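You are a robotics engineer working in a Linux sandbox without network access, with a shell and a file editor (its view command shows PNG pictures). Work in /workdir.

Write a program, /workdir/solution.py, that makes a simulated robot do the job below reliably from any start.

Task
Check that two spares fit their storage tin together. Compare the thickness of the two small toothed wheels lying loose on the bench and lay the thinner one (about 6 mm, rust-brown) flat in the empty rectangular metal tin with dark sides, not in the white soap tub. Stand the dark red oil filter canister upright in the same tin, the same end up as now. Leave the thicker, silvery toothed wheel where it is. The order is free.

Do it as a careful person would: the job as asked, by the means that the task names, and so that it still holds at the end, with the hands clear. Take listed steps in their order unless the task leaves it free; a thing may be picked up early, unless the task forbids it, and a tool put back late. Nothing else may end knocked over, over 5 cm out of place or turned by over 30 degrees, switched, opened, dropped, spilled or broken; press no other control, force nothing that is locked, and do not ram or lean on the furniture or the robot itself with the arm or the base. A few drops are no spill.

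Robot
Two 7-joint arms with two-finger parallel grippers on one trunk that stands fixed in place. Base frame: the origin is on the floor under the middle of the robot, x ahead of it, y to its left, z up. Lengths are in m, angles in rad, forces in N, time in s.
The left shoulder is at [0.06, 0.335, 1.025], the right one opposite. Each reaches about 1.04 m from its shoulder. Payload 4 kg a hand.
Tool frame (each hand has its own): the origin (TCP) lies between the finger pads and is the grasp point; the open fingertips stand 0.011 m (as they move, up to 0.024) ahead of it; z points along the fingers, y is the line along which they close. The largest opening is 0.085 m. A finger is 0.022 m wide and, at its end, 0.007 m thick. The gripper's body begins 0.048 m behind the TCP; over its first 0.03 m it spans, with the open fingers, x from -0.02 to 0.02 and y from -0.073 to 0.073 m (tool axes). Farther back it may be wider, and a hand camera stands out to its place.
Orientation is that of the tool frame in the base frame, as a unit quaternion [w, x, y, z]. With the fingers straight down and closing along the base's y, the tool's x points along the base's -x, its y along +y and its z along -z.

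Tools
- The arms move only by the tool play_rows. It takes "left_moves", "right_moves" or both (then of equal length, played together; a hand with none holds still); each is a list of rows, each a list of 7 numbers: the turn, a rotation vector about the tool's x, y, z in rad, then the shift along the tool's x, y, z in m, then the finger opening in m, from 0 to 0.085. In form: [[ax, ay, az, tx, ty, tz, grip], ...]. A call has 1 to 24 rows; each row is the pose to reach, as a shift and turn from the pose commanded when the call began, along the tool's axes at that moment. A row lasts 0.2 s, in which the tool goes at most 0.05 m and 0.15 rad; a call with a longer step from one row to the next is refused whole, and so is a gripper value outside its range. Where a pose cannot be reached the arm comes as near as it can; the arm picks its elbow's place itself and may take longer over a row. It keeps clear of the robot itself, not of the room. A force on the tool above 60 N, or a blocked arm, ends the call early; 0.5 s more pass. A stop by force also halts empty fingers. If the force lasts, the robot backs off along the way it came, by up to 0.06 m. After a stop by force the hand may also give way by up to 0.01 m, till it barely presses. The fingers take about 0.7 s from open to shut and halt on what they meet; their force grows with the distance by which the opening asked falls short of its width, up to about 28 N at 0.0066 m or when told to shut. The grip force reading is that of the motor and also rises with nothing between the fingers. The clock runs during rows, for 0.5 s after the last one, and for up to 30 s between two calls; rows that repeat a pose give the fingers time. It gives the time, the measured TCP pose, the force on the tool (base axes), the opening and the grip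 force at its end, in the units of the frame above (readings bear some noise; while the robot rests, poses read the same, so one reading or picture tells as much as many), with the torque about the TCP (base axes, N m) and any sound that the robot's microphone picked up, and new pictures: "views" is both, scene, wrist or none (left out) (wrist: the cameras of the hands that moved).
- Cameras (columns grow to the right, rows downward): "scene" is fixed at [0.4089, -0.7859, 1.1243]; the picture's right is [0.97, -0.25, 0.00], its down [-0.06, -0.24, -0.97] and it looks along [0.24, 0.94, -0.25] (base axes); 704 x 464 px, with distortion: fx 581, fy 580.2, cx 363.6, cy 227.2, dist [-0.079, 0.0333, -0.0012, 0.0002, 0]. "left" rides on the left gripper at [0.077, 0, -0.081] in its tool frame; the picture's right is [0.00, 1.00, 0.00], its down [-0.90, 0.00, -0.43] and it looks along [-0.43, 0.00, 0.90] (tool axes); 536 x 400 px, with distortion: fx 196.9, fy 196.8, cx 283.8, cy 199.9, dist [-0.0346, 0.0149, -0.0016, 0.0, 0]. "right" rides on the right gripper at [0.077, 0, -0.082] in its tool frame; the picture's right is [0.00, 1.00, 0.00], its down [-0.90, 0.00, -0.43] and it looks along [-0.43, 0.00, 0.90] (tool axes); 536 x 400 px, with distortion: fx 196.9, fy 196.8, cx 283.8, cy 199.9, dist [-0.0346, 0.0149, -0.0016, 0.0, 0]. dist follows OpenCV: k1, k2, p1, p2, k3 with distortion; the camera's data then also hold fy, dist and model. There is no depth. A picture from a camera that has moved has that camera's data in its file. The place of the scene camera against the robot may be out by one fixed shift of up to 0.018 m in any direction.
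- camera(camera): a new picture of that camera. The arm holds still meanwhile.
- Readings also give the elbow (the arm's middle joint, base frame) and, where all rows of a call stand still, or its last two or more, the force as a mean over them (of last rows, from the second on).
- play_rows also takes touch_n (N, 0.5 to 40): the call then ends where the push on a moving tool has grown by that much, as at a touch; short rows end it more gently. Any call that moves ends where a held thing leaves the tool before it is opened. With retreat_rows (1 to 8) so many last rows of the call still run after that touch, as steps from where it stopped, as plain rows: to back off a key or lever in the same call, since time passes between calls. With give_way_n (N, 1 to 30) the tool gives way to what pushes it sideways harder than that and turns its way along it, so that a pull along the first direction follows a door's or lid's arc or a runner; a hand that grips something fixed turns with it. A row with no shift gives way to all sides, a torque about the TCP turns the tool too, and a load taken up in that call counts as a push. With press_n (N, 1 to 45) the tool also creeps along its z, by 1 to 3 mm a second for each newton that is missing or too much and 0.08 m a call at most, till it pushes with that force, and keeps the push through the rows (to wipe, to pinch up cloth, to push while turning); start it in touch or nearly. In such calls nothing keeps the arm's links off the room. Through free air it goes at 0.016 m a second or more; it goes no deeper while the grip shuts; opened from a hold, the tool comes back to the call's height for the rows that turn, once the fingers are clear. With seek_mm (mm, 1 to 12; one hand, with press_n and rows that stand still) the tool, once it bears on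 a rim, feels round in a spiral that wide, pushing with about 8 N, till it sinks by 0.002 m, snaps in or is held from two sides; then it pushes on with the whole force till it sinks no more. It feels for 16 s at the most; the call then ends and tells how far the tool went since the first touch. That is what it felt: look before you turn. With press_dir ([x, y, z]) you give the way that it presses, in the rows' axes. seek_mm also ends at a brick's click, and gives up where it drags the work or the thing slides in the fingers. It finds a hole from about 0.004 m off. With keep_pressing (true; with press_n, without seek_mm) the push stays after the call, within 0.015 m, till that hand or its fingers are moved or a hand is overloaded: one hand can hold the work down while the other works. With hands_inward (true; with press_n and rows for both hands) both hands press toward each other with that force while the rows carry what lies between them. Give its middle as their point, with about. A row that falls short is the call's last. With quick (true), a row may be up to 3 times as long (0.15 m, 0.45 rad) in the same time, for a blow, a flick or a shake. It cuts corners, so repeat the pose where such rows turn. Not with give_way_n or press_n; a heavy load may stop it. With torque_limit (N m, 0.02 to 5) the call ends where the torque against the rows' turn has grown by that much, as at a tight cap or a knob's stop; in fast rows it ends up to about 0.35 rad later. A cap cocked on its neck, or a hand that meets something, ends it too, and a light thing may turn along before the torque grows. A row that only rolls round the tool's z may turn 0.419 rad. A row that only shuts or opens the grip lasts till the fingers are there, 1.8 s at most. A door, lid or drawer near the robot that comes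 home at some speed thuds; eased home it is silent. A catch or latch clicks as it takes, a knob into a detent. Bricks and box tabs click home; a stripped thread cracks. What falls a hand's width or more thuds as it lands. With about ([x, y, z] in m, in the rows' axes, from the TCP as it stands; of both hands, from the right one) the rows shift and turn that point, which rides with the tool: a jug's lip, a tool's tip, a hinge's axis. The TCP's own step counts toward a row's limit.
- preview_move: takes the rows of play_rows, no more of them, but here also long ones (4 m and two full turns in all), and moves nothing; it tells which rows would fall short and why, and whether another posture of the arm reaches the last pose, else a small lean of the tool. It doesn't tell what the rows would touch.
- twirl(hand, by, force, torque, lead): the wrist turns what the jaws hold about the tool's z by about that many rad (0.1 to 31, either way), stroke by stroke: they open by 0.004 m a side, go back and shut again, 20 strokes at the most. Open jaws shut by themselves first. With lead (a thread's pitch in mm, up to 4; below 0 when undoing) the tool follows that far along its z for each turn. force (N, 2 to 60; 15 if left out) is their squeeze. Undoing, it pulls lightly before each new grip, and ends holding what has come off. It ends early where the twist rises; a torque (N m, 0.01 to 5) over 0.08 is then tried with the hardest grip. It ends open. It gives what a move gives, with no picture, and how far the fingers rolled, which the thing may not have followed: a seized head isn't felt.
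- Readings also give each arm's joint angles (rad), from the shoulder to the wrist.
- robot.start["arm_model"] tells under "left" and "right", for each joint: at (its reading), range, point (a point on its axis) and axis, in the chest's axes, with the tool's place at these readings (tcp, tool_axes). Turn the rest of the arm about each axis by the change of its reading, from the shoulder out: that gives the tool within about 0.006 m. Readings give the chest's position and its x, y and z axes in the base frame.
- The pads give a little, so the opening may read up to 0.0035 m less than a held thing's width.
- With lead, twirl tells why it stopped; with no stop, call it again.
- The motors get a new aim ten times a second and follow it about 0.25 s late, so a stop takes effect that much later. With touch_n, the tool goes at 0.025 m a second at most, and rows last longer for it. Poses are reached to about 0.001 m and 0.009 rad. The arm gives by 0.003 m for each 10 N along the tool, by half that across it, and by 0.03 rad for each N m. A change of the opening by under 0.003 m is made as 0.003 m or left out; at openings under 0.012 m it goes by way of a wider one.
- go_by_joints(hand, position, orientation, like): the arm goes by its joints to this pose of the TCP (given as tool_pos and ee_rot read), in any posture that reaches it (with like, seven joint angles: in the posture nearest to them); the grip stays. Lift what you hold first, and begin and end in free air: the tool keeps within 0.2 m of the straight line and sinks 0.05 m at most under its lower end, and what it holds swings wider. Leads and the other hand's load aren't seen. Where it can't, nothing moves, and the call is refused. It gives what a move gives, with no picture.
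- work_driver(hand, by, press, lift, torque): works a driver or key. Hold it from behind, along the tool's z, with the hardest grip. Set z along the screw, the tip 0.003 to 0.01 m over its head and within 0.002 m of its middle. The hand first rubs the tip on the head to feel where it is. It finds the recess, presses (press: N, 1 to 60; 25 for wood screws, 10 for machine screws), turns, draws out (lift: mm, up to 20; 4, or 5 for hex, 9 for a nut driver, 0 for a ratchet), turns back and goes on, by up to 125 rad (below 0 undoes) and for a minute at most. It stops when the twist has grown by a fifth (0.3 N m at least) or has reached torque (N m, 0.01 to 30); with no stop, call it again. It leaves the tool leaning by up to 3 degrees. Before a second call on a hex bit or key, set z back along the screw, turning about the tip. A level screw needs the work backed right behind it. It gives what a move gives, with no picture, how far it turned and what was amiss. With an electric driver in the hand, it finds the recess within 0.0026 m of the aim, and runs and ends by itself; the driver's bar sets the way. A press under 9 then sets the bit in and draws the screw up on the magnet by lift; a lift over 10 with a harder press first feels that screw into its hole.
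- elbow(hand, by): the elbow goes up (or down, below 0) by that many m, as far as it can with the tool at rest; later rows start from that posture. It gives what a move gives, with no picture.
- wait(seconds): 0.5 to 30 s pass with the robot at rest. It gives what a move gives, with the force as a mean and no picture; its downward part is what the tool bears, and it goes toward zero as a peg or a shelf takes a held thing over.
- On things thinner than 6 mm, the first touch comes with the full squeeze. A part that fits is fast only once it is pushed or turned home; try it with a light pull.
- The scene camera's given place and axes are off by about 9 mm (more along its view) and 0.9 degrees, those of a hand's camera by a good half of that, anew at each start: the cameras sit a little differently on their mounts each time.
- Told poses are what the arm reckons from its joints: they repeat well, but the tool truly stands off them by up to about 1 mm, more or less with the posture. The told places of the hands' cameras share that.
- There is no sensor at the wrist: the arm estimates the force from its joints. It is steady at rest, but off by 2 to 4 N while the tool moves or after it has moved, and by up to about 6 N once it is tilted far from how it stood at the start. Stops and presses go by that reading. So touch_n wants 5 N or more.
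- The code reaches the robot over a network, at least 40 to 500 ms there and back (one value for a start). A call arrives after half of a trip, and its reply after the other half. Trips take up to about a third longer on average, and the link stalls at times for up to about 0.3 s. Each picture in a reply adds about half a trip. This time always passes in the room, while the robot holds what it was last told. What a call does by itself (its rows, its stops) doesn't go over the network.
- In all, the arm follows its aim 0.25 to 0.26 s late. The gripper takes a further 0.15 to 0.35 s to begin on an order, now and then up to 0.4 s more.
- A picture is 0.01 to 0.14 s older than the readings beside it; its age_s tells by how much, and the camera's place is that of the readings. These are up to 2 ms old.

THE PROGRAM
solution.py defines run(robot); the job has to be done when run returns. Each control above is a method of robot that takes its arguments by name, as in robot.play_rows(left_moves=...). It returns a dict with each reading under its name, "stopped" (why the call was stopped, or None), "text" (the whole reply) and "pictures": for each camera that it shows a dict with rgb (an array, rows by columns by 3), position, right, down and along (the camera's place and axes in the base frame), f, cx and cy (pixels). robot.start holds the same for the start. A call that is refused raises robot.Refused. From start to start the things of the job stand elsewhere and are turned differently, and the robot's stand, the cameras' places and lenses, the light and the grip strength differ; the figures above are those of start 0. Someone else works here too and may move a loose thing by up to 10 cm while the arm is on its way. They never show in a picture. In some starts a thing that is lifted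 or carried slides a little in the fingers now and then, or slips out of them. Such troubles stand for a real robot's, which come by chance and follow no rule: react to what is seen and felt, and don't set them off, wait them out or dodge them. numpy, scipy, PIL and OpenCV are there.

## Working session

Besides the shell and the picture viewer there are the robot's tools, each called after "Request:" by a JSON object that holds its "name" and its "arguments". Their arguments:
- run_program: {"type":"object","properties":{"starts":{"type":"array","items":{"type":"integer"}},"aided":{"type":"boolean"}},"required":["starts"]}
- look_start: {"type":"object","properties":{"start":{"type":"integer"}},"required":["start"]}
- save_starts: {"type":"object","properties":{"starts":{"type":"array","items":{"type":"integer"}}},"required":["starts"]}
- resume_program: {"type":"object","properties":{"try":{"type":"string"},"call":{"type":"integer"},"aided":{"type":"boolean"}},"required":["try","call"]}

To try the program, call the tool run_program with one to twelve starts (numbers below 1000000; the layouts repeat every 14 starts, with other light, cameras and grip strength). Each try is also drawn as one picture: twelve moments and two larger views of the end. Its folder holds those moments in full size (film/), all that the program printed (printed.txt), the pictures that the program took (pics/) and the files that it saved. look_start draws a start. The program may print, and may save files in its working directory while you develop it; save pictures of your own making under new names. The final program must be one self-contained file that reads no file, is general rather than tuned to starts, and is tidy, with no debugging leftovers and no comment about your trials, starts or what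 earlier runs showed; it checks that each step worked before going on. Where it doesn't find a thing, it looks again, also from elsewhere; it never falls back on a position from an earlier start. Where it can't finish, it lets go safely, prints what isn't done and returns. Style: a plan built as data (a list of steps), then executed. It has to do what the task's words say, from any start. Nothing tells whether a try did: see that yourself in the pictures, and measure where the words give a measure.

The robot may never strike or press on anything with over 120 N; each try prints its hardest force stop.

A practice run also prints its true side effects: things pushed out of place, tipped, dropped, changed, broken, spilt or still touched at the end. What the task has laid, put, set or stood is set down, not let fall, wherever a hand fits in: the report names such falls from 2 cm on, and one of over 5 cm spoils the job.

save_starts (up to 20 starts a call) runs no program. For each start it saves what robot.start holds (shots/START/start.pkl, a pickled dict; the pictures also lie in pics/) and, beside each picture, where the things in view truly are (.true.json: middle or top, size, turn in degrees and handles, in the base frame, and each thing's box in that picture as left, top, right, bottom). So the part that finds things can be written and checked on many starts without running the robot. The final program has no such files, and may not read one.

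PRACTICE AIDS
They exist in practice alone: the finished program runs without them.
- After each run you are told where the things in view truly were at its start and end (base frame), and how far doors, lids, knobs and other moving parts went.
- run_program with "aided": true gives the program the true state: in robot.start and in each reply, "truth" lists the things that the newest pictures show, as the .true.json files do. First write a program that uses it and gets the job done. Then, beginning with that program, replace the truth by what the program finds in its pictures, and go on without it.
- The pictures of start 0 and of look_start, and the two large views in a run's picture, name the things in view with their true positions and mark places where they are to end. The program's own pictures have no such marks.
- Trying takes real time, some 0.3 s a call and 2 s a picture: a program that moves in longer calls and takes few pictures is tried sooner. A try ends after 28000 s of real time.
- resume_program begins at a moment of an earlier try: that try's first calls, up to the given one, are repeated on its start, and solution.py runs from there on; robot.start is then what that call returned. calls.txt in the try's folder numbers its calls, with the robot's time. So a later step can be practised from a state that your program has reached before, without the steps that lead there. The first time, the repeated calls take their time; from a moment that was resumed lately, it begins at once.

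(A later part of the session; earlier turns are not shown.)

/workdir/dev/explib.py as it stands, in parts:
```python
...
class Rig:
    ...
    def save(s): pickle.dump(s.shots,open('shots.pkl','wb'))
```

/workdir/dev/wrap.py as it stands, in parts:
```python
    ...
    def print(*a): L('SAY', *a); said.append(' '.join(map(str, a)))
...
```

```bash
cd /workdir && cmp solution.py dev/final_v2.py && echo same && wc -l solution.py && grep -n "open(\|np.load\|pickle\|truth\|imwrite\|\.save(" solution.py; cat dev/check.py; ls; ls -t tries 2>/dev/null | head
```

```text
same
1701 solution.py
import sys,re,numpy as np
# lines: start tinx tiny yaw wx wy wz fx fy fz
for l in sys.stdin:
    v=l.split()
    if not v: continue
    s=v[0];tx,ty,a,wx,wy,wz,fx,fy,fz=map(float,v[1:])
    a=np.radians(a);A=np.array([[np.cos(a),np.sin(a)],[-np.sin(a),np.cos(a)]])
    w=A@[wx-tx,wy-ty];f=A@[fx-tx,fy-ty]
    g=lambda p:min(0.057-abs(p[0]),0.0395-abs(p[1]))-0.024
    print(s,'wall gap W %.0f F %.0f'%(g(w)*1e3,g(f)*1e3),'between %.0f'%((np.linalg.norm(w-f)-0.048)*1e3),'z',wz,fz)
dev
pics
runs
shots
solution.py
src
start0
```

Request:
{"name": "run_program", "arguments": {"starts": [212,213,214,215,216,217,218,219,220,221,222,223]}}

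```text
start 212: the program ran to its end; ended at 187 s after 92 calls; force stops 0; side effects: none; picture: runs/026_start212/film.png
truly, at the start (base frame, m): old sprocket middle [0.703, -0.165, 0.803], turned 159.0 degrees; bolt tray top [0.852, -0.054, 0.804], turned 180.0 degrees; used oil filter middle [0.892, 0.289, 0.828], turned 49.0 degrees; gear wheel middle [0.75, -0.07, 0.806], turned -90.0 degrees; tin of bolts middle [0.852, -0.054, 0.814], turned 180.0 degrees
truly, at the end (base frame, m): old sprocket middle [0.871, -0.05, 0.807], turned -147.0 degrees; bolt tray top [0.852, -0.054, 0.804], turned 180.0 degrees; used oil filter middle [0.823, -0.066, 0.832], turned 24.0 degrees
truly, parts that move: left bench drawer slides from 0 (shut) to 330 (open) mm: 0 at the start, 0 to 0 on the way, 0 at the end; thirteenth length of the rear tyre bead turns from 0 (shut) to 85 (open) degrees: -0 at the start, -0 to -0 on the way, -0 at the end; fourteenth length of the rear tyre bead turns from 0 (shut) to 85 (open) degrees: -0 at the start, -0 to -0 on the way, -0 at the end; twelfth length of the rear tyre bead turns from 0 (shut) to 85 (open) degrees: -0 at the start, -0 to -0 on the way, -0 at the end; fifteenth length of the rear tyre bead turns from 0 (shut) to 85 (open) degrees: -0 at the start, -0 to -0 on the way, -0 at the end; eleventh length of the rear tyre bead turns from 0 (shut) to 85 (open) degrees: -0 at the start, -0 to -0 on the way, -0 at the end; right bench drawer slides from 0 (shut) to 330 (open) mm: 0 at the start, 0 to 0 on the way, 0 at the end
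The brown wheel is about 7 mm thick, the silvery one about 12 mm.
Trying to lay the thin wheel flat in the tin: the thin wheel is not where it was.
The thin wheel and the oil filter fit in the tin together.

start 213: the program ran to its end; ended at 237 s after 117 calls; force stops 0; side effects: none; picture: runs/026_start213/film.png
truly, at the start (base frame, m): old sprocket middle [0.72, -0.18, 0.803], turned -100.0 degrees; bolt tray top [0.847, 0.239, 0.804], turned -175.0 degrees; used oil filter middle [0.771, 0.098, 0.828], turned -161.0 degrees; tin of bolts middle [0.847, 0.239, 0.814], turned -175.0 degrees
truly, at the end (base frame, m): old sprocket middle [0.865, 0.235, 0.807], turned -102.0 degrees; bolt tray top [0.847, 0.239, 0.804], turned -175.0 degrees; used oil filter middle [0.817, 0.249, 0.832], turned -149.0 degrees
truly, parts that move: left bench drawer slides from 0 (shut) to 330 (open) mm: 0 at the start, 0 to 0 on the way, 0 at the end; thirteenth length of the rear tyre bead turns from 0 (shut) to 85 (open) degrees: -0 at the start, -0 to -0 on the way, -0 at the end; fourteenth length of the rear tyre bead turns from 0 (shut) to 85 (open) degrees: -0 at the start, -0 to -0 on the way, -0 at the end; twelfth length of the rear tyre bead turns from 0 (shut) to 85 (open) degrees: -0 at the start, -0 to -0 on the way, -0 at the end; right bench drawer slides from 0 (shut) to 330 (open) mm: 0 at the start, 0 to 0 on the way, 0 at the end
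The brown wheel is about 8 mm thick, the silvery one about 12 mm.
Trying to lay the thin wheel flat in the tin: the thin wheel is not where it was.
Trying to lay the thin wheel flat in the tin: the thin wheel slipped out of the fingers.
The thin wheel and the oil filter fit in the tin together.

start 214: the program ran to its end; ended at 157 s after 77 calls; force stops 0; side effects: none; picture: runs/026_start214/film.png
truly, at the start (base frame, m): old sprocket middle [0.742, -0.289, 0.803], turned 31.0 degrees; bolt tray top [0.822, 0.093, 0.804], turned 85.0 degrees; used oil filter middle [0.809, 0.241, 0.828], turned 94.0 degrees
truly, at the end (base frame, m): old sprocket middle [0.836, 0.107, 0.807], turned 40.0 degrees; bolt tray top [0.822, 0.093, 0.804], turned 85.0 degrees; used oil filter middle [0.808, 0.064, 0.832], turned 82.0 degrees
truly, parts that move: fourteenth length of the rear tyre bead turns from 0 (shut) to 85 (open) degrees: -0 at the start, -0 to -0 on the way, -0 at the end; left bench drawer slides from 0 (shut) to 330 (open) mm: 0 at the start, 0 to 0 on the way, 0 at the end; thirteenth length of the rear tyre bead turns from 0 (shut) to 85 (open) degrees: -0 at the start, -0 to -0 on the way, -0 at the end; right bench drawer slides from 0 (shut) to 330 (open) mm: 0 at the start, 0 to 0 on the way, 0 at the end
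The brown wheel is about 4 mm thick, the silvery one about 11 mm.
The thin wheel and the oil filter fit in the tin together.

start 215: the program ran to its end; ended at 161 s after 75 calls; force stops 0; side effects: none; picture: runs/026_start215/film.png
truly, at the start (base frame, m): old sprocket middle [0.655, -0.367, 0.803], turned -119.0 degrees; bolt tray top [0.771, -0.052, 0.804], turned -49.0 degrees; used oil filter middle [0.673, 0.167, 0.828], turned -9.0 degrees; gear wheel middle [0.65, -0.07, 0.806], turned -90.0 degrees; tin of bolts middle [0.771, -0.052, 0.814], turned -49.0 degrees
truly, at the end (base frame, m): old sprocket middle [0.77, -0.033, 0.807], turned -83.0 degrees; bolt tray top [0.771, -0.052, 0.804], turned -49.0 degrees; used oil filter middle [0.782, -0.082, 0.832], turned -29.0 degrees; left bench drawer middle [0.738, 0.37, 0.685], slid to 0.0 (shut 0.0, open 0.33); twelfth length of the rear tyre bead middle [0.917, 0.495, 0.898], turned to -0.0 degrees (shut 0.0, open 85.0); thirteenth length of the rear tyre bead middle [0.917, 0.404, 0.898], turned to -0.0 degrees (shut 0.0, open 85.0)
truly, parts that move: left bench drawer slides from 0 (shut) to 330 (open) mm: 0 at the start, 0 to 0 on the way, 0 at the end; twelfth length of the rear tyre bead turns from 0 (shut) to 85 (open) degrees: -0 at the start, -0 to -0 on the way, -0 at the end; thirteenth length of the rear tyre bead turns from 0 (shut) to 85 (open) degrees: -0 at the start, -0 to -0 on the way, -0 at the end; fourteenth length of the rear tyre bead turns from 0 (shut) to 85 (open) degrees: -0 at the start, -0 to -0 on the way, -0 at the end; fifteenth length of the rear tyre bead turns from 0 (shut) to 85 (open) degrees: -0 at the start, -0 to -0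 on the way, -0 at the end; sixteenth length of the rear tyre bead turns from 0 (shut) to 85 (open) degrees: -0 at the start, -0 to -0 on the way, -0 at the end; eleventh length of the rear tyre bead turns from 0 (shut) to 85 (open) degrees: -0 at the start, -0 to -0 on the way, -0 at the end; first length of the rear tyre bead turns from 0 (shut) to 85 (open) degrees: -0 at the start, -0 to -0 on the way, -0 at the end
The brown wheel is about 8 mm thick, the silvery one about 12 mm.
The thin wheel and the oil filter fit in the tin together.

start 216: the program ran to its end; ended at 156 s after 77 calls; force stops 0; side effects: none; picture: runs/026_start216/film.png
truly, at the start (base frame, m): old sprocket middle [0.723, -0.316, 0.803], turned 171.0 degrees; bolt tray top [0.808, 0.12, 0.804], turned 122.0 degrees; used oil filter middle [0.863, 0.242, 0.828], turned -137.0 degrees; tin of bolts middle [0.808, 0.12, 0.814], turned 122.0 degrees; gear wheel middle [0.7, -0.12, 0.806], turned -90.0 degrees
truly, at the end (base frame, m): old sprocket middle [0.809, 0.139, 0.807], turned -159.0 degrees; bolt tray top [0.808, 0.121, 0.804], turned 122.0 degrees; used oil filter middle [0.814, 0.089, 0.832], turned -150.0 degrees; gear wheel middle [0.7, -0.12, 0.806], turned -90.0 degrees
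truly, parts that move: thirteenth length of the rear tyre bead turns from 0 (shut) to 85 (open) degrees: -0 at the start, -0 to -0 on the way, -0 at the end; fourteenth length of the rear tyre bead turns from 0 (shut) to 85 (open) degrees: -0 at the start, -0 to -0 on the way, -0 at the end; left bench drawer slides from 0 (shut) to 330 (open) mm: 0 at the start, 0 to 0 on the way, 0 at the end; twelfth length of the rear tyre bead turns from 0 (shut) to 85 (open) degrees: -0 at the start, -0 to -0 on the way, -0 at the end; fifteenth length of the rear tyre bead turns from 0 (shut) to 85 (open) degrees: -0 at the start, -0 to -0 on the way, -0 at the end; eleventh length of the rear tyre bead turns from 0 (shut) to 85 (open) degrees: -0 at the start, -0 to -0 on the way, -0 at the end; sixteenth length of the rear tyre bead turns from 0 (shut) to 85 (open) degrees: -0 at the start, -0 to -0 on the way, -0 at the end; right bench drawer slides from 0 (shut) to 330 (open) mm: 0 at the start, 0 to 0 on the way, 0 at the end
The brown wheel is about 6 mm thick, the silvery one about 12 mm.
The thin wheel and the oil filter fit in the tin together.

start 217: the program ran to its end; ended at 149 s after 76 calls; force stops 0; side effects: none; picture: runs/026_start217/film.png
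truly, at the start (base frame, m): old sprocket middle [0.733, -0.237, 0.803], turned 122.0 degrees; bolt tray top [0.812, -0.056, 0.804], turned -4.0 degrees; used oil filter middle [0.838, 0.216, 0.828], turned 11.0 degrees; gear wheel middle [0.7, -0.02, 0.806], turned -90.0 degrees
truly, at the end (base frame, m): old sprocket middle [0.793, -0.056, 0.807], turned 151.0 degrees; bolt tray top [0.812, -0.056, 0.804], turned -4.0 degrees; used oil filter middle [0.843, -0.046, 0.832], turned -5.0 degrees
truly, parts that move: left bench drawer slides from 0 (shut) to 330 (open) mm: 0 at the start, 0 to 0 on the way, 0 at the end; fourteenth length of the rear tyre bead turns from 0 (shut) to 85 (open) degrees: -0 at the start, -0 to -0 on the way, -0 at the end; thirteenth length of the rear tyre bead turns from 0 (shut) to 85 (open) degrees: -0 at the start, -0 to -0 on the way, -0 at the end; fifteenth length of the rear tyre bead turns from 0 (shut) to 85 (open) degrees: -0 at the start, -0 to -0 on the way, -0 at the end
The brown wheel is about 6 mm thick, the silvery one about 12 mm.
The thin wheel and the oil filter fit in the tin together.

start 218: the program ran to its end; ended at 170 s after 86 calls; force stops 0; side effects: none; picture: runs/026_start218/film.png
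truly, at the start (base frame, m): old sprocket middle [0.808, -0.338, 0.803], turned -19.0 degrees; bolt tray top [0.838, -0.016, 0.804], turned 79.0 degrees; used oil filter middle [0.69, 0.086, 0.828], turned -61.0 degrees; gear wheel middle [0.7, -0.12, 0.806], turned -90.0 degrees
truly, at the end (base frame, m): old sprocket middle [0.848, -0.033, 0.807], turned -27.0 degrees; bolt tray top [0.838, -0.016, 0.804], turned 79.0 degrees; used oil filter middle [0.832, 0.015, 0.832], turned -57.0 degrees; gear wheel middle [0.7, -0.12, 0.806], turned -90.0 degrees
truly, parts that move: fourteenth length of the rear tyre bead turns from 0 (shut) to 85 (open) degrees: -0 at the start, -0 to -0 on the way, -0 at the end; left bench drawer slides from 0 (shut) to 330 (open) mm: 0 at the start, 0 to 0 on the way, 0 at the end; fifteenth length of the rear tyre bead turns from 0 (shut) to 85 (open) degrees: -0 at the start, -0 to -0 on the way, -0 at the end; thirteenth length of the rear tyre bead turns from 0 (shut) to 85 (open) degrees: -0 at the start, -0 to -0 on the way, -0 at the end; twelfth length of the rear tyre bead turns from 0 (shut) to 85 (open) degrees: -0 at the start, -0 to -0 on the way, -0 at the end
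The brown wheel is about 7 mm thick, the silvery one about 12 mm.
Trying to stand the filter upright in the tin: the oil filter is not where it was.
The thin wheel and the oil filter fit in the tin together.

start 219: the program ran to its end; ended at 190 s after 91 calls; force stops 0; side effects: none; picture: runs/026_start219/film.png
truly, at the start (base frame, m): old sprocket middle [0.892, -0.347, 0.803], turned 133.0 degrees; bolt tray top [0.767, -0.003, 0.804], turned -83.0 degrees; used oil filter middle [0.852, 0.114, 0.828], turned 167.0 degrees; gear wheel middle [0.75, -0.12, 0.806], turned -90.0 degrees; tin of bolts middle [0.767, -0.003, 0.814], turned -83.0 degrees
truly, at the end (base frame, m): old sprocket middle [0.781, -0.017, 0.807], turned 146.0 degrees; used oil filter middle [0.752, 0.024, 0.832], turned 158.0 degrees
truly, parts that move: thirteenth length of the rear tyre bead turns from 0 (shut) to 85 (open) degrees: -0 at the start, -0 to -0 on the way, -0 at the end; left bench drawer slides from 0 (shut) to 330 (open) mm: 0 at the start, 0 to 0 on the way, 0 at the end; fourteenth length of the rear tyre bead turns from 0 (shut) to 85 (open) degrees: -0 at the start, -0 to -0 on the way, -0 at the end; sixteenth length of the rear tyre bead turns from 0 (shut) to 85 (open) degrees: -0 at the start, -0 to -0 on the way, -0 at the end; new inner tube valve pin slides from 0 (shut) to 2 (open) mm: -0 at the start, -0 to -0 on the way, -0 at the end; first length of the rear tyre bead turns from 0 (shut) to 85 (open) degrees: -0 at the start, -0 to -0 on the way, -0 at the end
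The brown wheel is about 6 mm thick, the silvery one about 11 mm.
Trying to lay the thin wheel flat in the tin: the thin wheel is not where it was.
The thin wheel and the oil filter fit in the tin together.

start 220: the program ran to its end; ended at 192 s after 113 calls; force stops 0; side effects: none; picture: runs/026_start220/film.png
truly, at the start (base frame, m): old sprocket middle [0.89, -0.285, 0.803], turned -92.0 degrees; bolt tray top [0.881, 0.062, 0.804], turned -122.0 degrees; used oil filter middle [0.833, 0.321, 0.828], turned 11.0 degrees
truly, at the end (base frame, m): old sprocket middle [0.9, 0.067, 0.807], turned -63.0 degrees; bolt tray top [0.881, 0.062, 0.804], turned -122.0 degrees; used oil filter middle [0.854, 0.043, 0.832], turned -12.0 degrees
truly, parts that move: fourteenth length of the rear tyre bead turns from 0 (shut) to 85 (open) degrees: -0 at the start, -0 to -0 on the way, -0 at the end; left bench drawer slides from 0 (shut) to 330 (open) mm: 0 at the start, 0 to 0 on the way, 0 at the end; thirteenth length of the rear tyre bead turns from 0 (shut) to 85 (open) degrees: -0 at the start, -0 to -0 on the way, -0 at the end; fifteenth length of the rear tyre bead turns from 0 (shut) to 85 (open) degrees: -0 at the start, -0 to -0 on the way, -0 at the end; twelfth length of the rear tyre bead turns from 0 (shut) to 85 (open) degrees: -0 at the start, -0 to -0 on the way, -0 at the end
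The brown wheel is about 5 mm thick, the silvery one about 12 mm.
Trying to lay the thin wheel flat in the tin: the thin wheel slipped out of the fingers.
Trying to stand the filter upright in the tin: the oil filter slipped out of the fingers.
The thin wheel and the oil filter fit in the tin together.

start 221: the program ran to its end; ended at 289 s after 168 calls; force stops 0; side effects: none; picture: runs/026_start221/film.png
truly, at the start (base frame, m): old sprocket middle [0.655, -0.258, 0.803], turned -152.0 degrees; bolt tray top [0.772, 0.07, 0.804], turned -173.0 degrees; used oil filter middle [0.69, 0.171, 0.828], turned -140.0 degrees; gear wheel middle [0.7, -0.12, 0.806], turned -90.0 degrees
truly, at the end (base frame, m): old sprocket middle [0.758, 0.057, 0.807], turned 135.0 degrees; bolt tray top [0.771, 0.07, 0.804], turned -173.0 degrees; used oil filter middle [0.799, 0.085, 0.832], turned -158.0 degrees; gear wheel middle [0.7, -0.12, 0.806], turned -90.0 degrees
truly, parts that move: thirteenth length of the rear tyre bead turns from 0 (shut) to 85 (open) degrees: -0 at the start, -0 to -0 on the way, -0 at the end; fourteenth length of the rear tyre bead turns from 0 (shut) to 85 (open) degrees: -0 at the start, -0 to -0 on the way, -0 at the end; left bench drawer slides from 0 (shut) to 330 (open) mm: 0 at the start, 0 to 0 on the way, 0 at the end; twelfth length of the rear tyre bead turns from 0 (shut) to 85 (open) degrees: -0 at the start, -0 to -0 on the way, -0 at the end; fifteenth length of the rear tyre bead turns from 0 (shut) to 85 (open) degrees: -0 at the start, -0 to -0 on the way, -0 at the end
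The brown wheel is about 5 mm thick, the silvery one about 12 mm.
Trying to lay the thin wheel flat in the tin: the thin wheel slipped out of the fingers.
Trying to lay the thin wheel flat in the tin: the thin wheel slipped out of the fingers.
Trying to lay the thin wheel flat in the tin: the thin wheel slipped out of the fingers.
Trying to lay the thin wheel flat in the tin: the thin wheel slipped out of the fingers.
The thin wheel and the oil filter fit in the tin together.

start 222: the program ran to its end; ended at 146 s after 76 calls; force stops 0; side effects: none; picture: runs/026_start222/film.png
truly, at the start (base frame, m): old sprocket middle [0.648, 0.013, 0.803], turned -141.0 degrees; bolt tray top [0.717, 0.176, 0.804], turned 32.0 degrees; used oil filter middle [0.65, 0.29, 0.828], turned 45.0 degrees; gear wheel middle [0.65, -0.07, 0.806], turned -90.0 degrees; tin of bolts middle [0.717, 0.176, 0.814], turned 32.0 degrees
truly, at the end (base frame, m): old sprocket middle [0.698, 0.165, 0.807], turned -120.0 degrees; bolt tray top [0.717, 0.176, 0.804], turned 32.0 degrees; used oil filter middle [0.747, 0.182, 0.832], turned 36.0 degrees; tin of bolts middle [0.717, 0.176, 0.814], turned 32.0 degrees; twelfth length of the rear tyre bead middle [0.917, 0.495, 0.898], turned to -0.0 degrees (shut 0.0, open 85.0); thirteenth length of the rear tyre bead middle [0.917, 0.404, 0.898], turned to -0.0 degrees (shut 0.0, open 85.0)
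truly, parts that move: left bench drawer slides from 0 (shut) to 330 (open) mm: 0 at the start, 0 to 0 on the way, 0 at the end; twelfth length of the rear tyre bead turns from 0 (shut) to 85 (open) degrees: -0 at the start, -0 to -0 on the way, -0 at the end; thirteenth length of the rear tyre bead turns from 0 (shut) to 85 (open) degrees: -0 at the start, -0 to -0 on the way, -0 at the end; fourteenth length of the rear tyre bead turns from 0 (shut) to 85 (open) degrees: -0 at the start, -0 to -0 on the way, -0 at the end; eleventh length of the rear tyre bead turns from 0 (shut) to 85 (open) degrees: -0 at the start, -0 to -0 on the way, -0 at the end; fifteenth length of the rear tyre bead turns from 0 (shut) to 85 (open) degrees: -0 at the start, -0 to -0 on the way, -0 at the end
The brown wheel is about 4 mm thick, the silvery one about 11 mm.
The thin wheel and the oil filter fit in the tin together.

start 223: the program ran to its end; ended at 264 s after 128 calls; force stops 0; side effects: none; picture: runs/026_start223/film.png
truly, at the start (base frame, m): old sprocket middle [0.72, -0.342, 0.803], turned -111.0 degrees; bolt tray top [0.677, 0.04, 0.804], turned -6.0 degrees; used oil filter middle [0.682, 0.228, 0.828], turned -33.0 degrees; tin of bolts middle [0.677, 0.04, 0.814], turned -6.0 degrees; gear wheel middle [0.7, -0.07, 0.806], turned -90.0 degrees
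truly, at the end (base frame, m): old sprocket middle [0.697, 0.04, 0.807], turned -68.0 degrees; used oil filter middle [0.649, 0.03, 0.835], turned -47.0 degrees
truly, parts that move: fourteenth length of the rear tyre bead turns from 0 (shut) to 85 (open) degrees: -0 at the start, -0 to -0 on the way, -0 at the end; thirteenth length of the rear tyre bead turns from 0 (shut) to 85 (open) degrees: -0 at the start, -0 to -0 on the way, -0 at the end; left bench drawer slides from 0 (shut) to 330 (open) mm: 0 at the start, 0 to 0 on the way, 0 at the end; fifteenth length of the rear tyre bead turns from 0 (shut) to 85 (open) degrees: -0 at the start, -0 to -0 on the way, -0 at the end; twelfth length of the rear tyre bead turns from 0 (shut) to 85 (open) degrees: -0 at the start, -0 to -0 on the way, -0 at the end; eleventh length of the rear tyre bead turns from 0 (shut) to 85 (open) degrees: -0 at the start, -0 to -0 on the way, -0 at the end; right bench drawer slides from 0 (shut) to 330 (open) mm: 0 at the start, 0 to 0 on the way, 0 at the end; new inner tube valve pin slides from 0 (shut) to 2 (open) mm: -0 at the start, -0 to -0 on the way, -0 at the end
The brown wheel is about 7 mm thick, the silvery one about 12 mm.
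Trying to lay the thin wheel flat in the tin: the thin wheel is not where it was.
Trying to stand the filter upright in the tin: the oil filter slipped out of the fingers.
Trying to stand the filter upright in the tin: the oil filter slipped out of the fingers.
The thin wheel and the oil filter fit in the tin together.
```

```bash
cd /workdir && python3 dev/check.py <<'E'
212 0.852 -0.054 180 0.871 -0.05 0.807 0.823 -0.066 0.832
213 0.847 0.239 -175 0.865 0.235 0.807 0.817 0.249 0.832
214 0.822 0.093 85 0.836 0.107 0.807 0.808 0.064 0.832
215 0.771 -0.052 -49 0.77 -0.033 0.807 0.782 -0.082 0.832
216 0.808 0.121 122 0.809 0.139 0.807 0.814 0.089 0.832
217 0.812 -0.056 -4 0.793 -0.056 0.807 0.843 -0.046 0.832
218 0.838 -0.016 79 0.848 -0.033 0.807 0.832 0.015 0.832
219 0.767 -0.003 -83 0.781 -0.017 0.807 0.752 0.024 0.832
220 0.881 0.062 -122 0.9 0.067 0.807 0.854 0.043 0.832
221 0.771 0.07 -173 0.758 0.057 0.807 0.799 0.085 0.832
222 0.717 0.176 32 0.698 0.165 0.807 0.747 0.182 0.832
223 0.677 0.04 -6 0.697 0.04 0.807 0.649 0.03 0.835
E
ls runs/026_start223 runs/026_start223/pics runs/026_start223/film; cat runs/026_start223/calls.txt | cut -c1-200 | tail -70
```

```text
212 wall gap W 12 F 3 between 3 z 0.807 0.832
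213 wall gap W 10 F 3 between 2 z 0.807 0.832
214 wall gap W 3 F 3 between 3 z 0.807 0.832
215 wall gap W 4 F 3 between 2 z 0.807 0.832
216 wall gap W 5 F 3 between 2 z 0.807 0.832
217 wall gap W 14 F 3 between 3 z 0.807 0.832
218 wall gap W 2 F 4 between 3 z 0.807 0.832
219 wall gap W 3 F 4 between 2 z 0.807 0.832
220 wall gap W 2 F 3 between 4 z 0.807 0.832
221 wall gap W 4 F 3 between 2 z 0.807 0.832
222 wall gap W 11 F 4 between 4 z 0.807 0.832
223 wall gap W 13 F 3 between 1 z 0.807 0.835
runs/026_start223:
calls.txt
film
film.png
pics
printed.txt
solution.py

runs/026_start223/film:
00_0s.png
01_22s.png
02_64s.png
03_81s.png
04_93s.png
05_114s.png
06_128s.png
07_153s.png
08_170s.png
09_203s.png
10_230s.png
11_264s.png

runs/026_start223/pics:
000_left.json
000_left.png
000_right.json
000_right.png
000_scene.json
000_scene.png
006_left.json
006_left.png
007_right.json
007_right.png
010_left.json
010_left.png
011_right.json
011_right.png
013_left.json
013_left.png
014_right.json
014_right.png
017_left.json
017_left.png
018_right.json
018_right.png
022_right.json
022_right.png
025_right.json
025_right.png
027_right.json
027_right.png
030_right.json
030_right.png
032_right.json
032_right.png
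035_right.json
035_right.png
041_right.json
041_right.png
047_right.json
047_right.png
049_right.json
049_right.png
052_right.json
052_right.png
054_right.json
054_right.png
060_right.json
060_right.png
063_right.json
063_right.png
065_right.json
065_right.png
069_right.json
069_right.png
071_right.json
071_right.png
081_right.json
081_right.png
084_right.json
084_right.png
088_left.json
088_left.png
090_left.json
090_left.png
092_left.json
092_left.png
094_left.json
094_left.png
100_left.json
100_left.png
103_left.json
103_left.png
105_left.json
105_left.png
107_left.json
107_left.png
110_left.json
110_left.png
112_left.json
112_left.png
114_left.json
114_left.png
121_left.json
121_left.png
123_left.json
123_left.png
127_right.json
127_right.png
129_right.json
129_right.png
131_right.json
131_right.png
134_right.json
134_right.png
136_right.json
136_right.png
139_right.json
139_right.png
147_right.json
147_right.png
149_right.json
149_right.png
151_right.json
151_right.png
154_right.json
154_right.png
59 142.1 s play_rows
60 143.7 s play_rows
61 146.0 s play_rows
62 147.6 s play_rows
63 150.4 s play_rows
64 150.7 s camera
65 152.9 s play_rows
66 153.2 s camera
67 158.8 s play_rows
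68 161.7 s play_rows
69 162.1 s camera
70 163.9 s play_rows
71 164.2 s camera
72 167.3 s play_rows
73 167.6 s camera
74 170.1 s play_rows
75 170.4 s camera
76 172.8 s play_rows
77 174.4 s play_rows
78 176.1 s play_rows
79 178.7 s play_rows
80 179.0 s camera
81 181.0 s play_rows
82 181.3 s camera
83 185.7 s play_rows
84 186.0 s camera
85 187.9 s play_rows
86 188.2 s camera
87 191.2 s play_rows
88 191.6 s camera
89 194.1 s play_rows
90 194.4 s camera
91 196.8 s play_rows
92 197.1 s camera
93 200.4 s play_rows
94 202.7 s play_rows
95 204.3 s play_rows
96 205.9 s play_rows
97 208.5 s play_rows
98 208.8 s camera
99 210.8 s play_rows
100 211.1 s camera
101 217.4 s play_rows
102 221.5 s play_rows
103 221.8 s camera
104 223.7 s play_rows
105 224.0 s camera
106 227.1 s play_rows
107 227.4 s camera
108 229.7 s play_rows
109 230.1 s camera
110 232.3 s play_rows
111 232.6 s camera
112 234.4 s play_rows
113 235.8 s play_rows
114 236.1 s camera
115 237.9 s play_rows
116 240.6 s play_rows
117 243.4 s play_rows
118 245.0 s play_rows
119 246.8 s play_rows
120 249.0 s play_rows
121 249.3 s camera
122 251.3 s play_rows
123 251.6 s camera
124 255.5 s play_rows
125 255.8 s camera
126 257.8 s play_rows
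127 258.1 s camera
128 264.1 s play_rows
```

View /workdir/runs/026_start223/film.png

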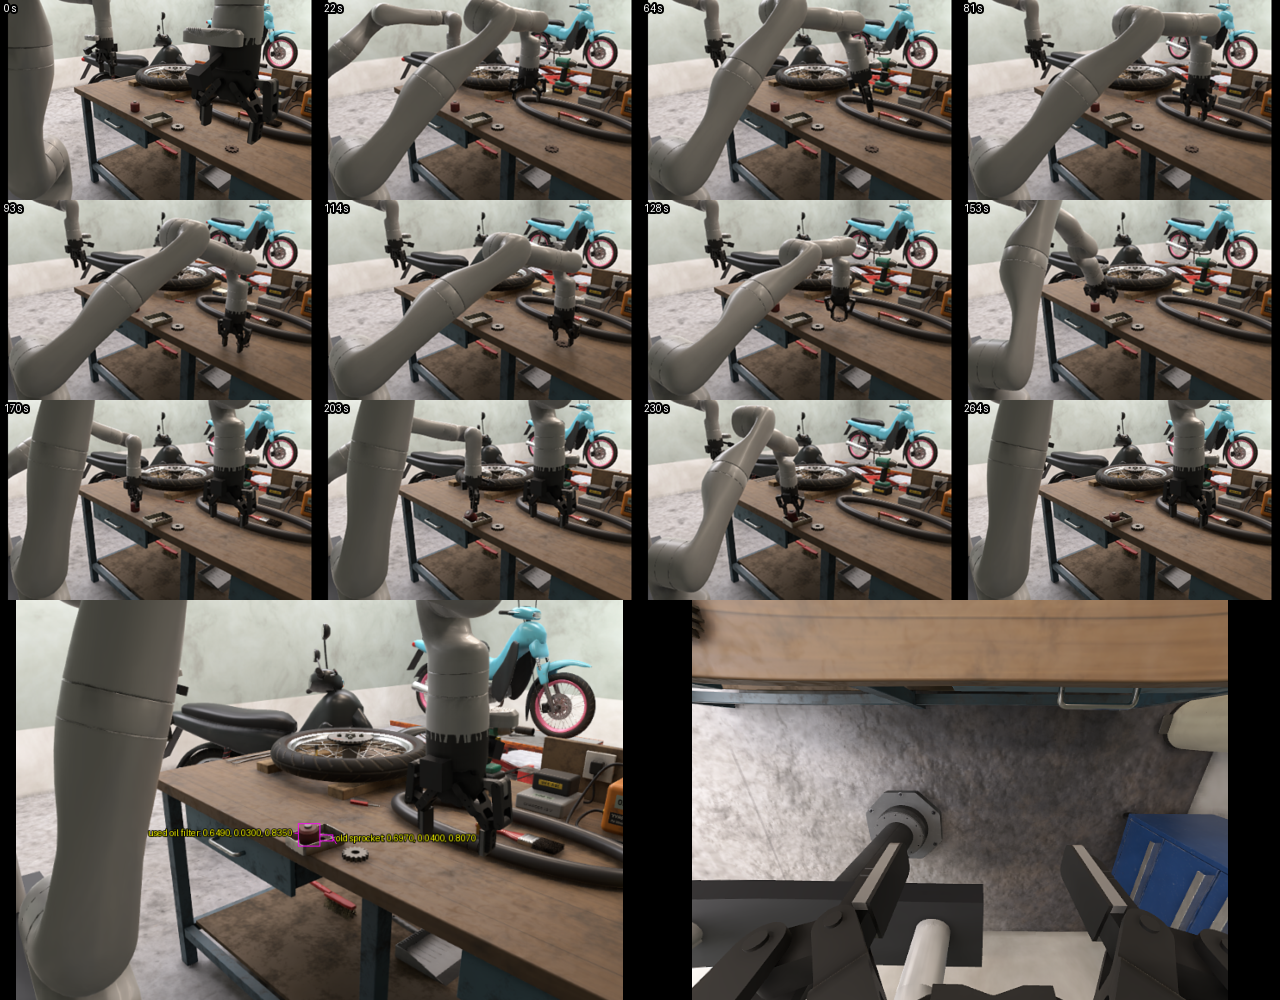

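```bash
cd /workdir/runs/026_start223/pics && python3 -c "
from PIL import Image
names=['121_left','123_left','127_right','129_right','131_right','134_right','136_right','139_right','147_right','149_right','151_right','154_right']
W=Image.new('RGB',(536*3,400*4))
for i,n in enumerate(names): W.paste(Image.open(n+'.png'),((i%3)*536,(i//3)*400))
W.save('/workdir/dev/m223.png')
im=Image.open('../film/11_264s.png');print(im.size)
"; cat ../printed.txt
```

```text
(640, 400)
The brown wheel is about 7 mm thick, the silvery one about 12 mm.
Trying to lay the thin wheel flat in the tin: the thin wheel is not where it was.
Trying to stand the filter upright in the tin: the oil filter slipped out of the fingers.
Trying to stand the filter upright in the tin: the oil filter slipped out of the fingers.
The thin wheel and the oil filter fit in the tin together.
```

View /workdir/dev/m223.png

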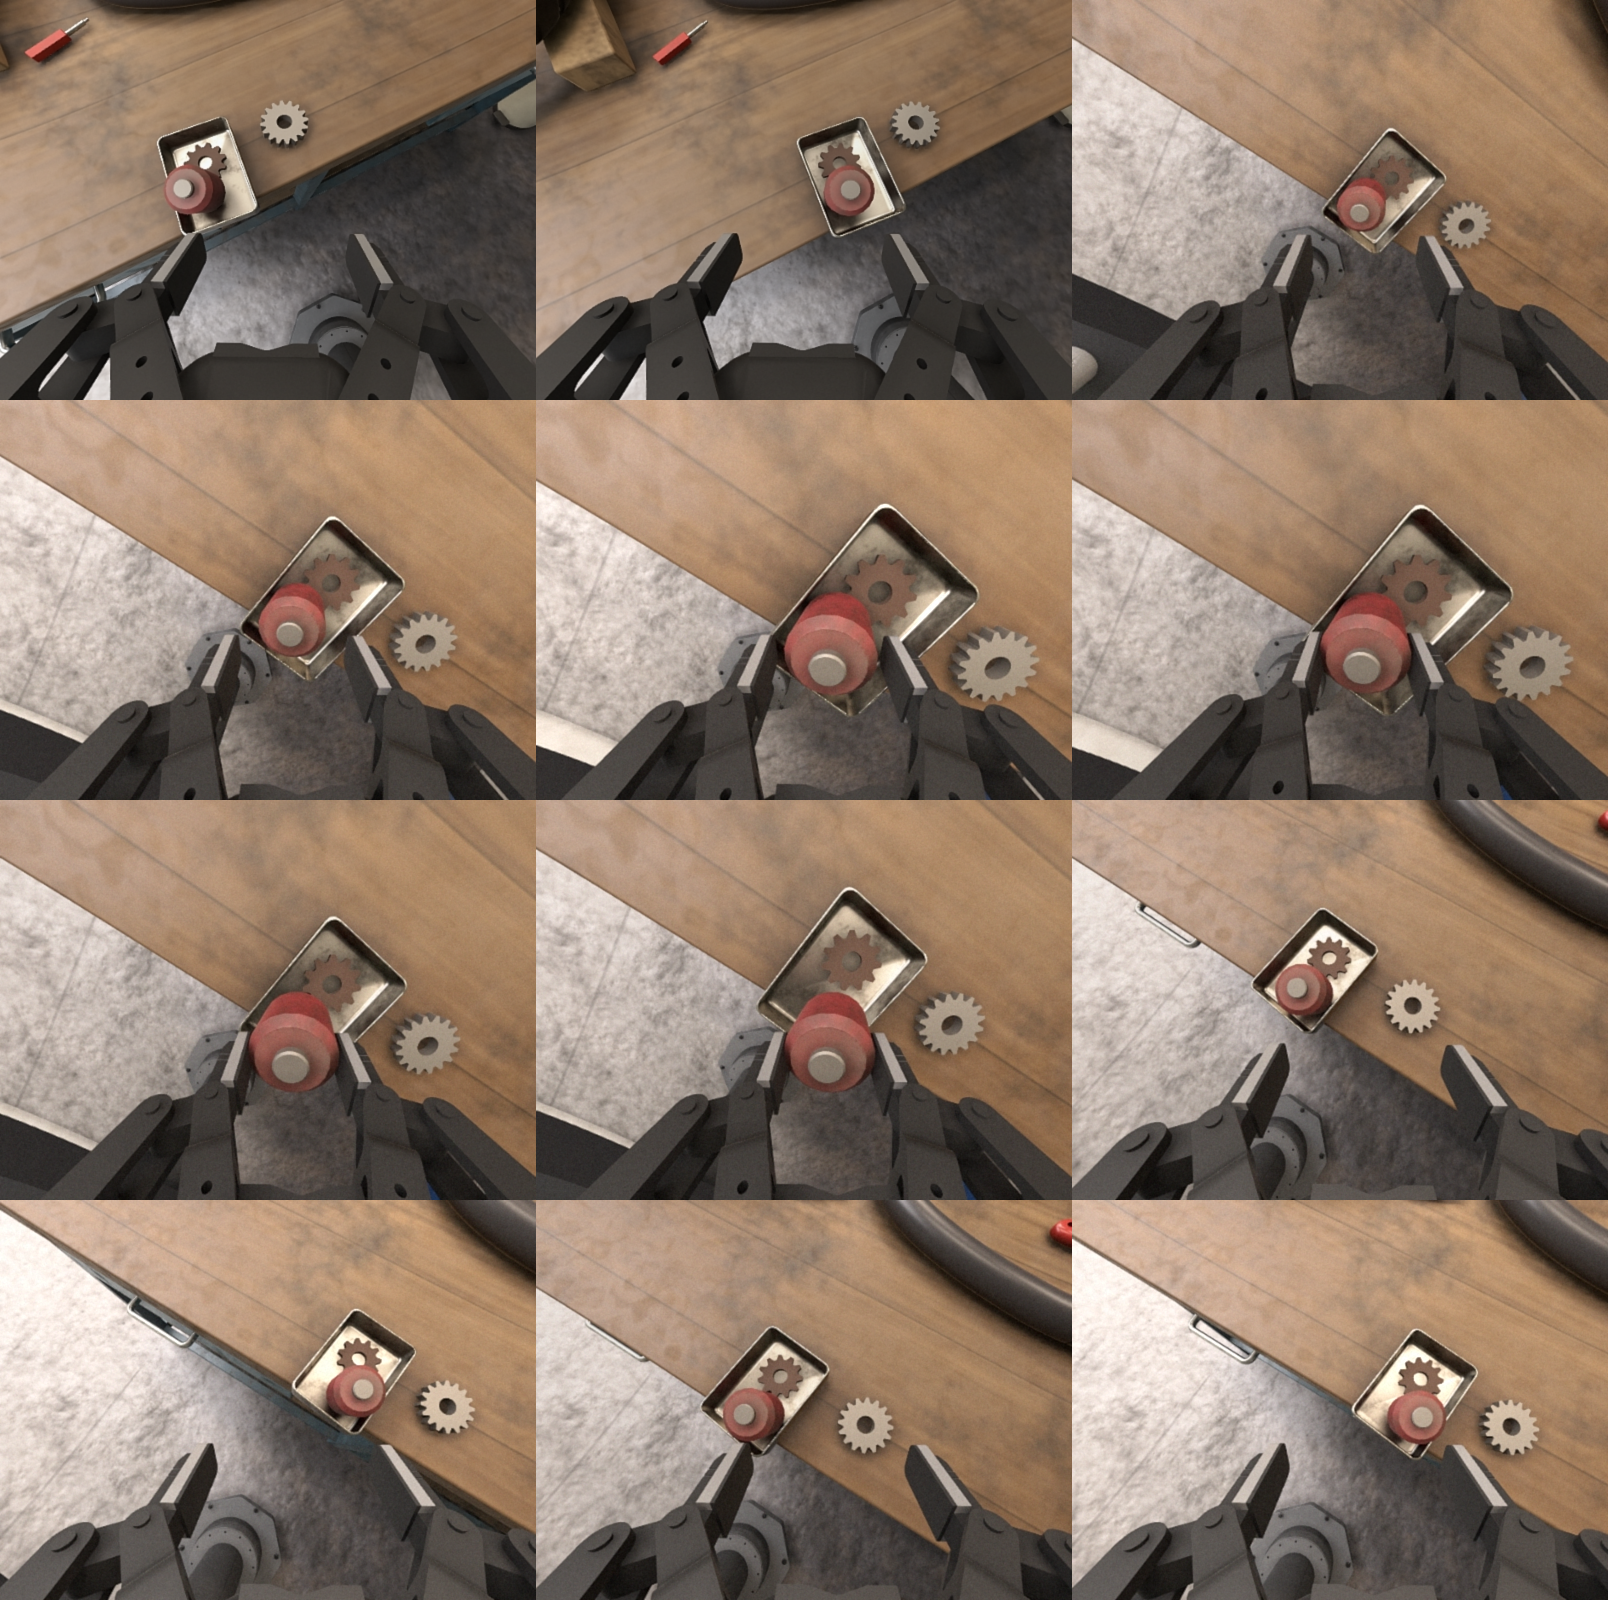

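```bash
cd /workdir && wc -l src/*.py && cat dev/build.sh && ls dev
```

```text
  277 src/10_geometry.py
  197 src/20_camera.py
  201 src/30_vision.py
   63 src/35_tin.py
  161 src/40_scene.py
  249 src/50_planner.py
   92 src/60_arms.py
  461 src/70_job.py
 1701 total
#!/bin/bash
cd /workdir
if [ "$1" = final ]; then cat src/*.py > solution.py; else cat src/*.py $@ dev/wrap.py > solution.py; fi
python -c "import ast;ast.parse(open('solution.py').read())" && wc -l solution.py
build.sh
check.py
data.py
dev_kin.py
dev_list.py
exp1.py
exp2.py
exp3.py
exp4.py
exp5.py
exp6.py
exp7.py
exp8.py
explib.py
final_v1.py
final_v2.py
m223.png
mont.py
sub.py
t_any.py
t_bench.py
t_cal.py
t_conv.py
t_conv2.py
t_fit.py
t_hand.py
t_pairs.py
t_plan.py
t_right.py
t_rim.py
t_sag.py
t_see.py
t_slide.py
t_stats.py
t_thick.py
t_thick2.py
t_tin.py
t_traits.py
wrap.py
```

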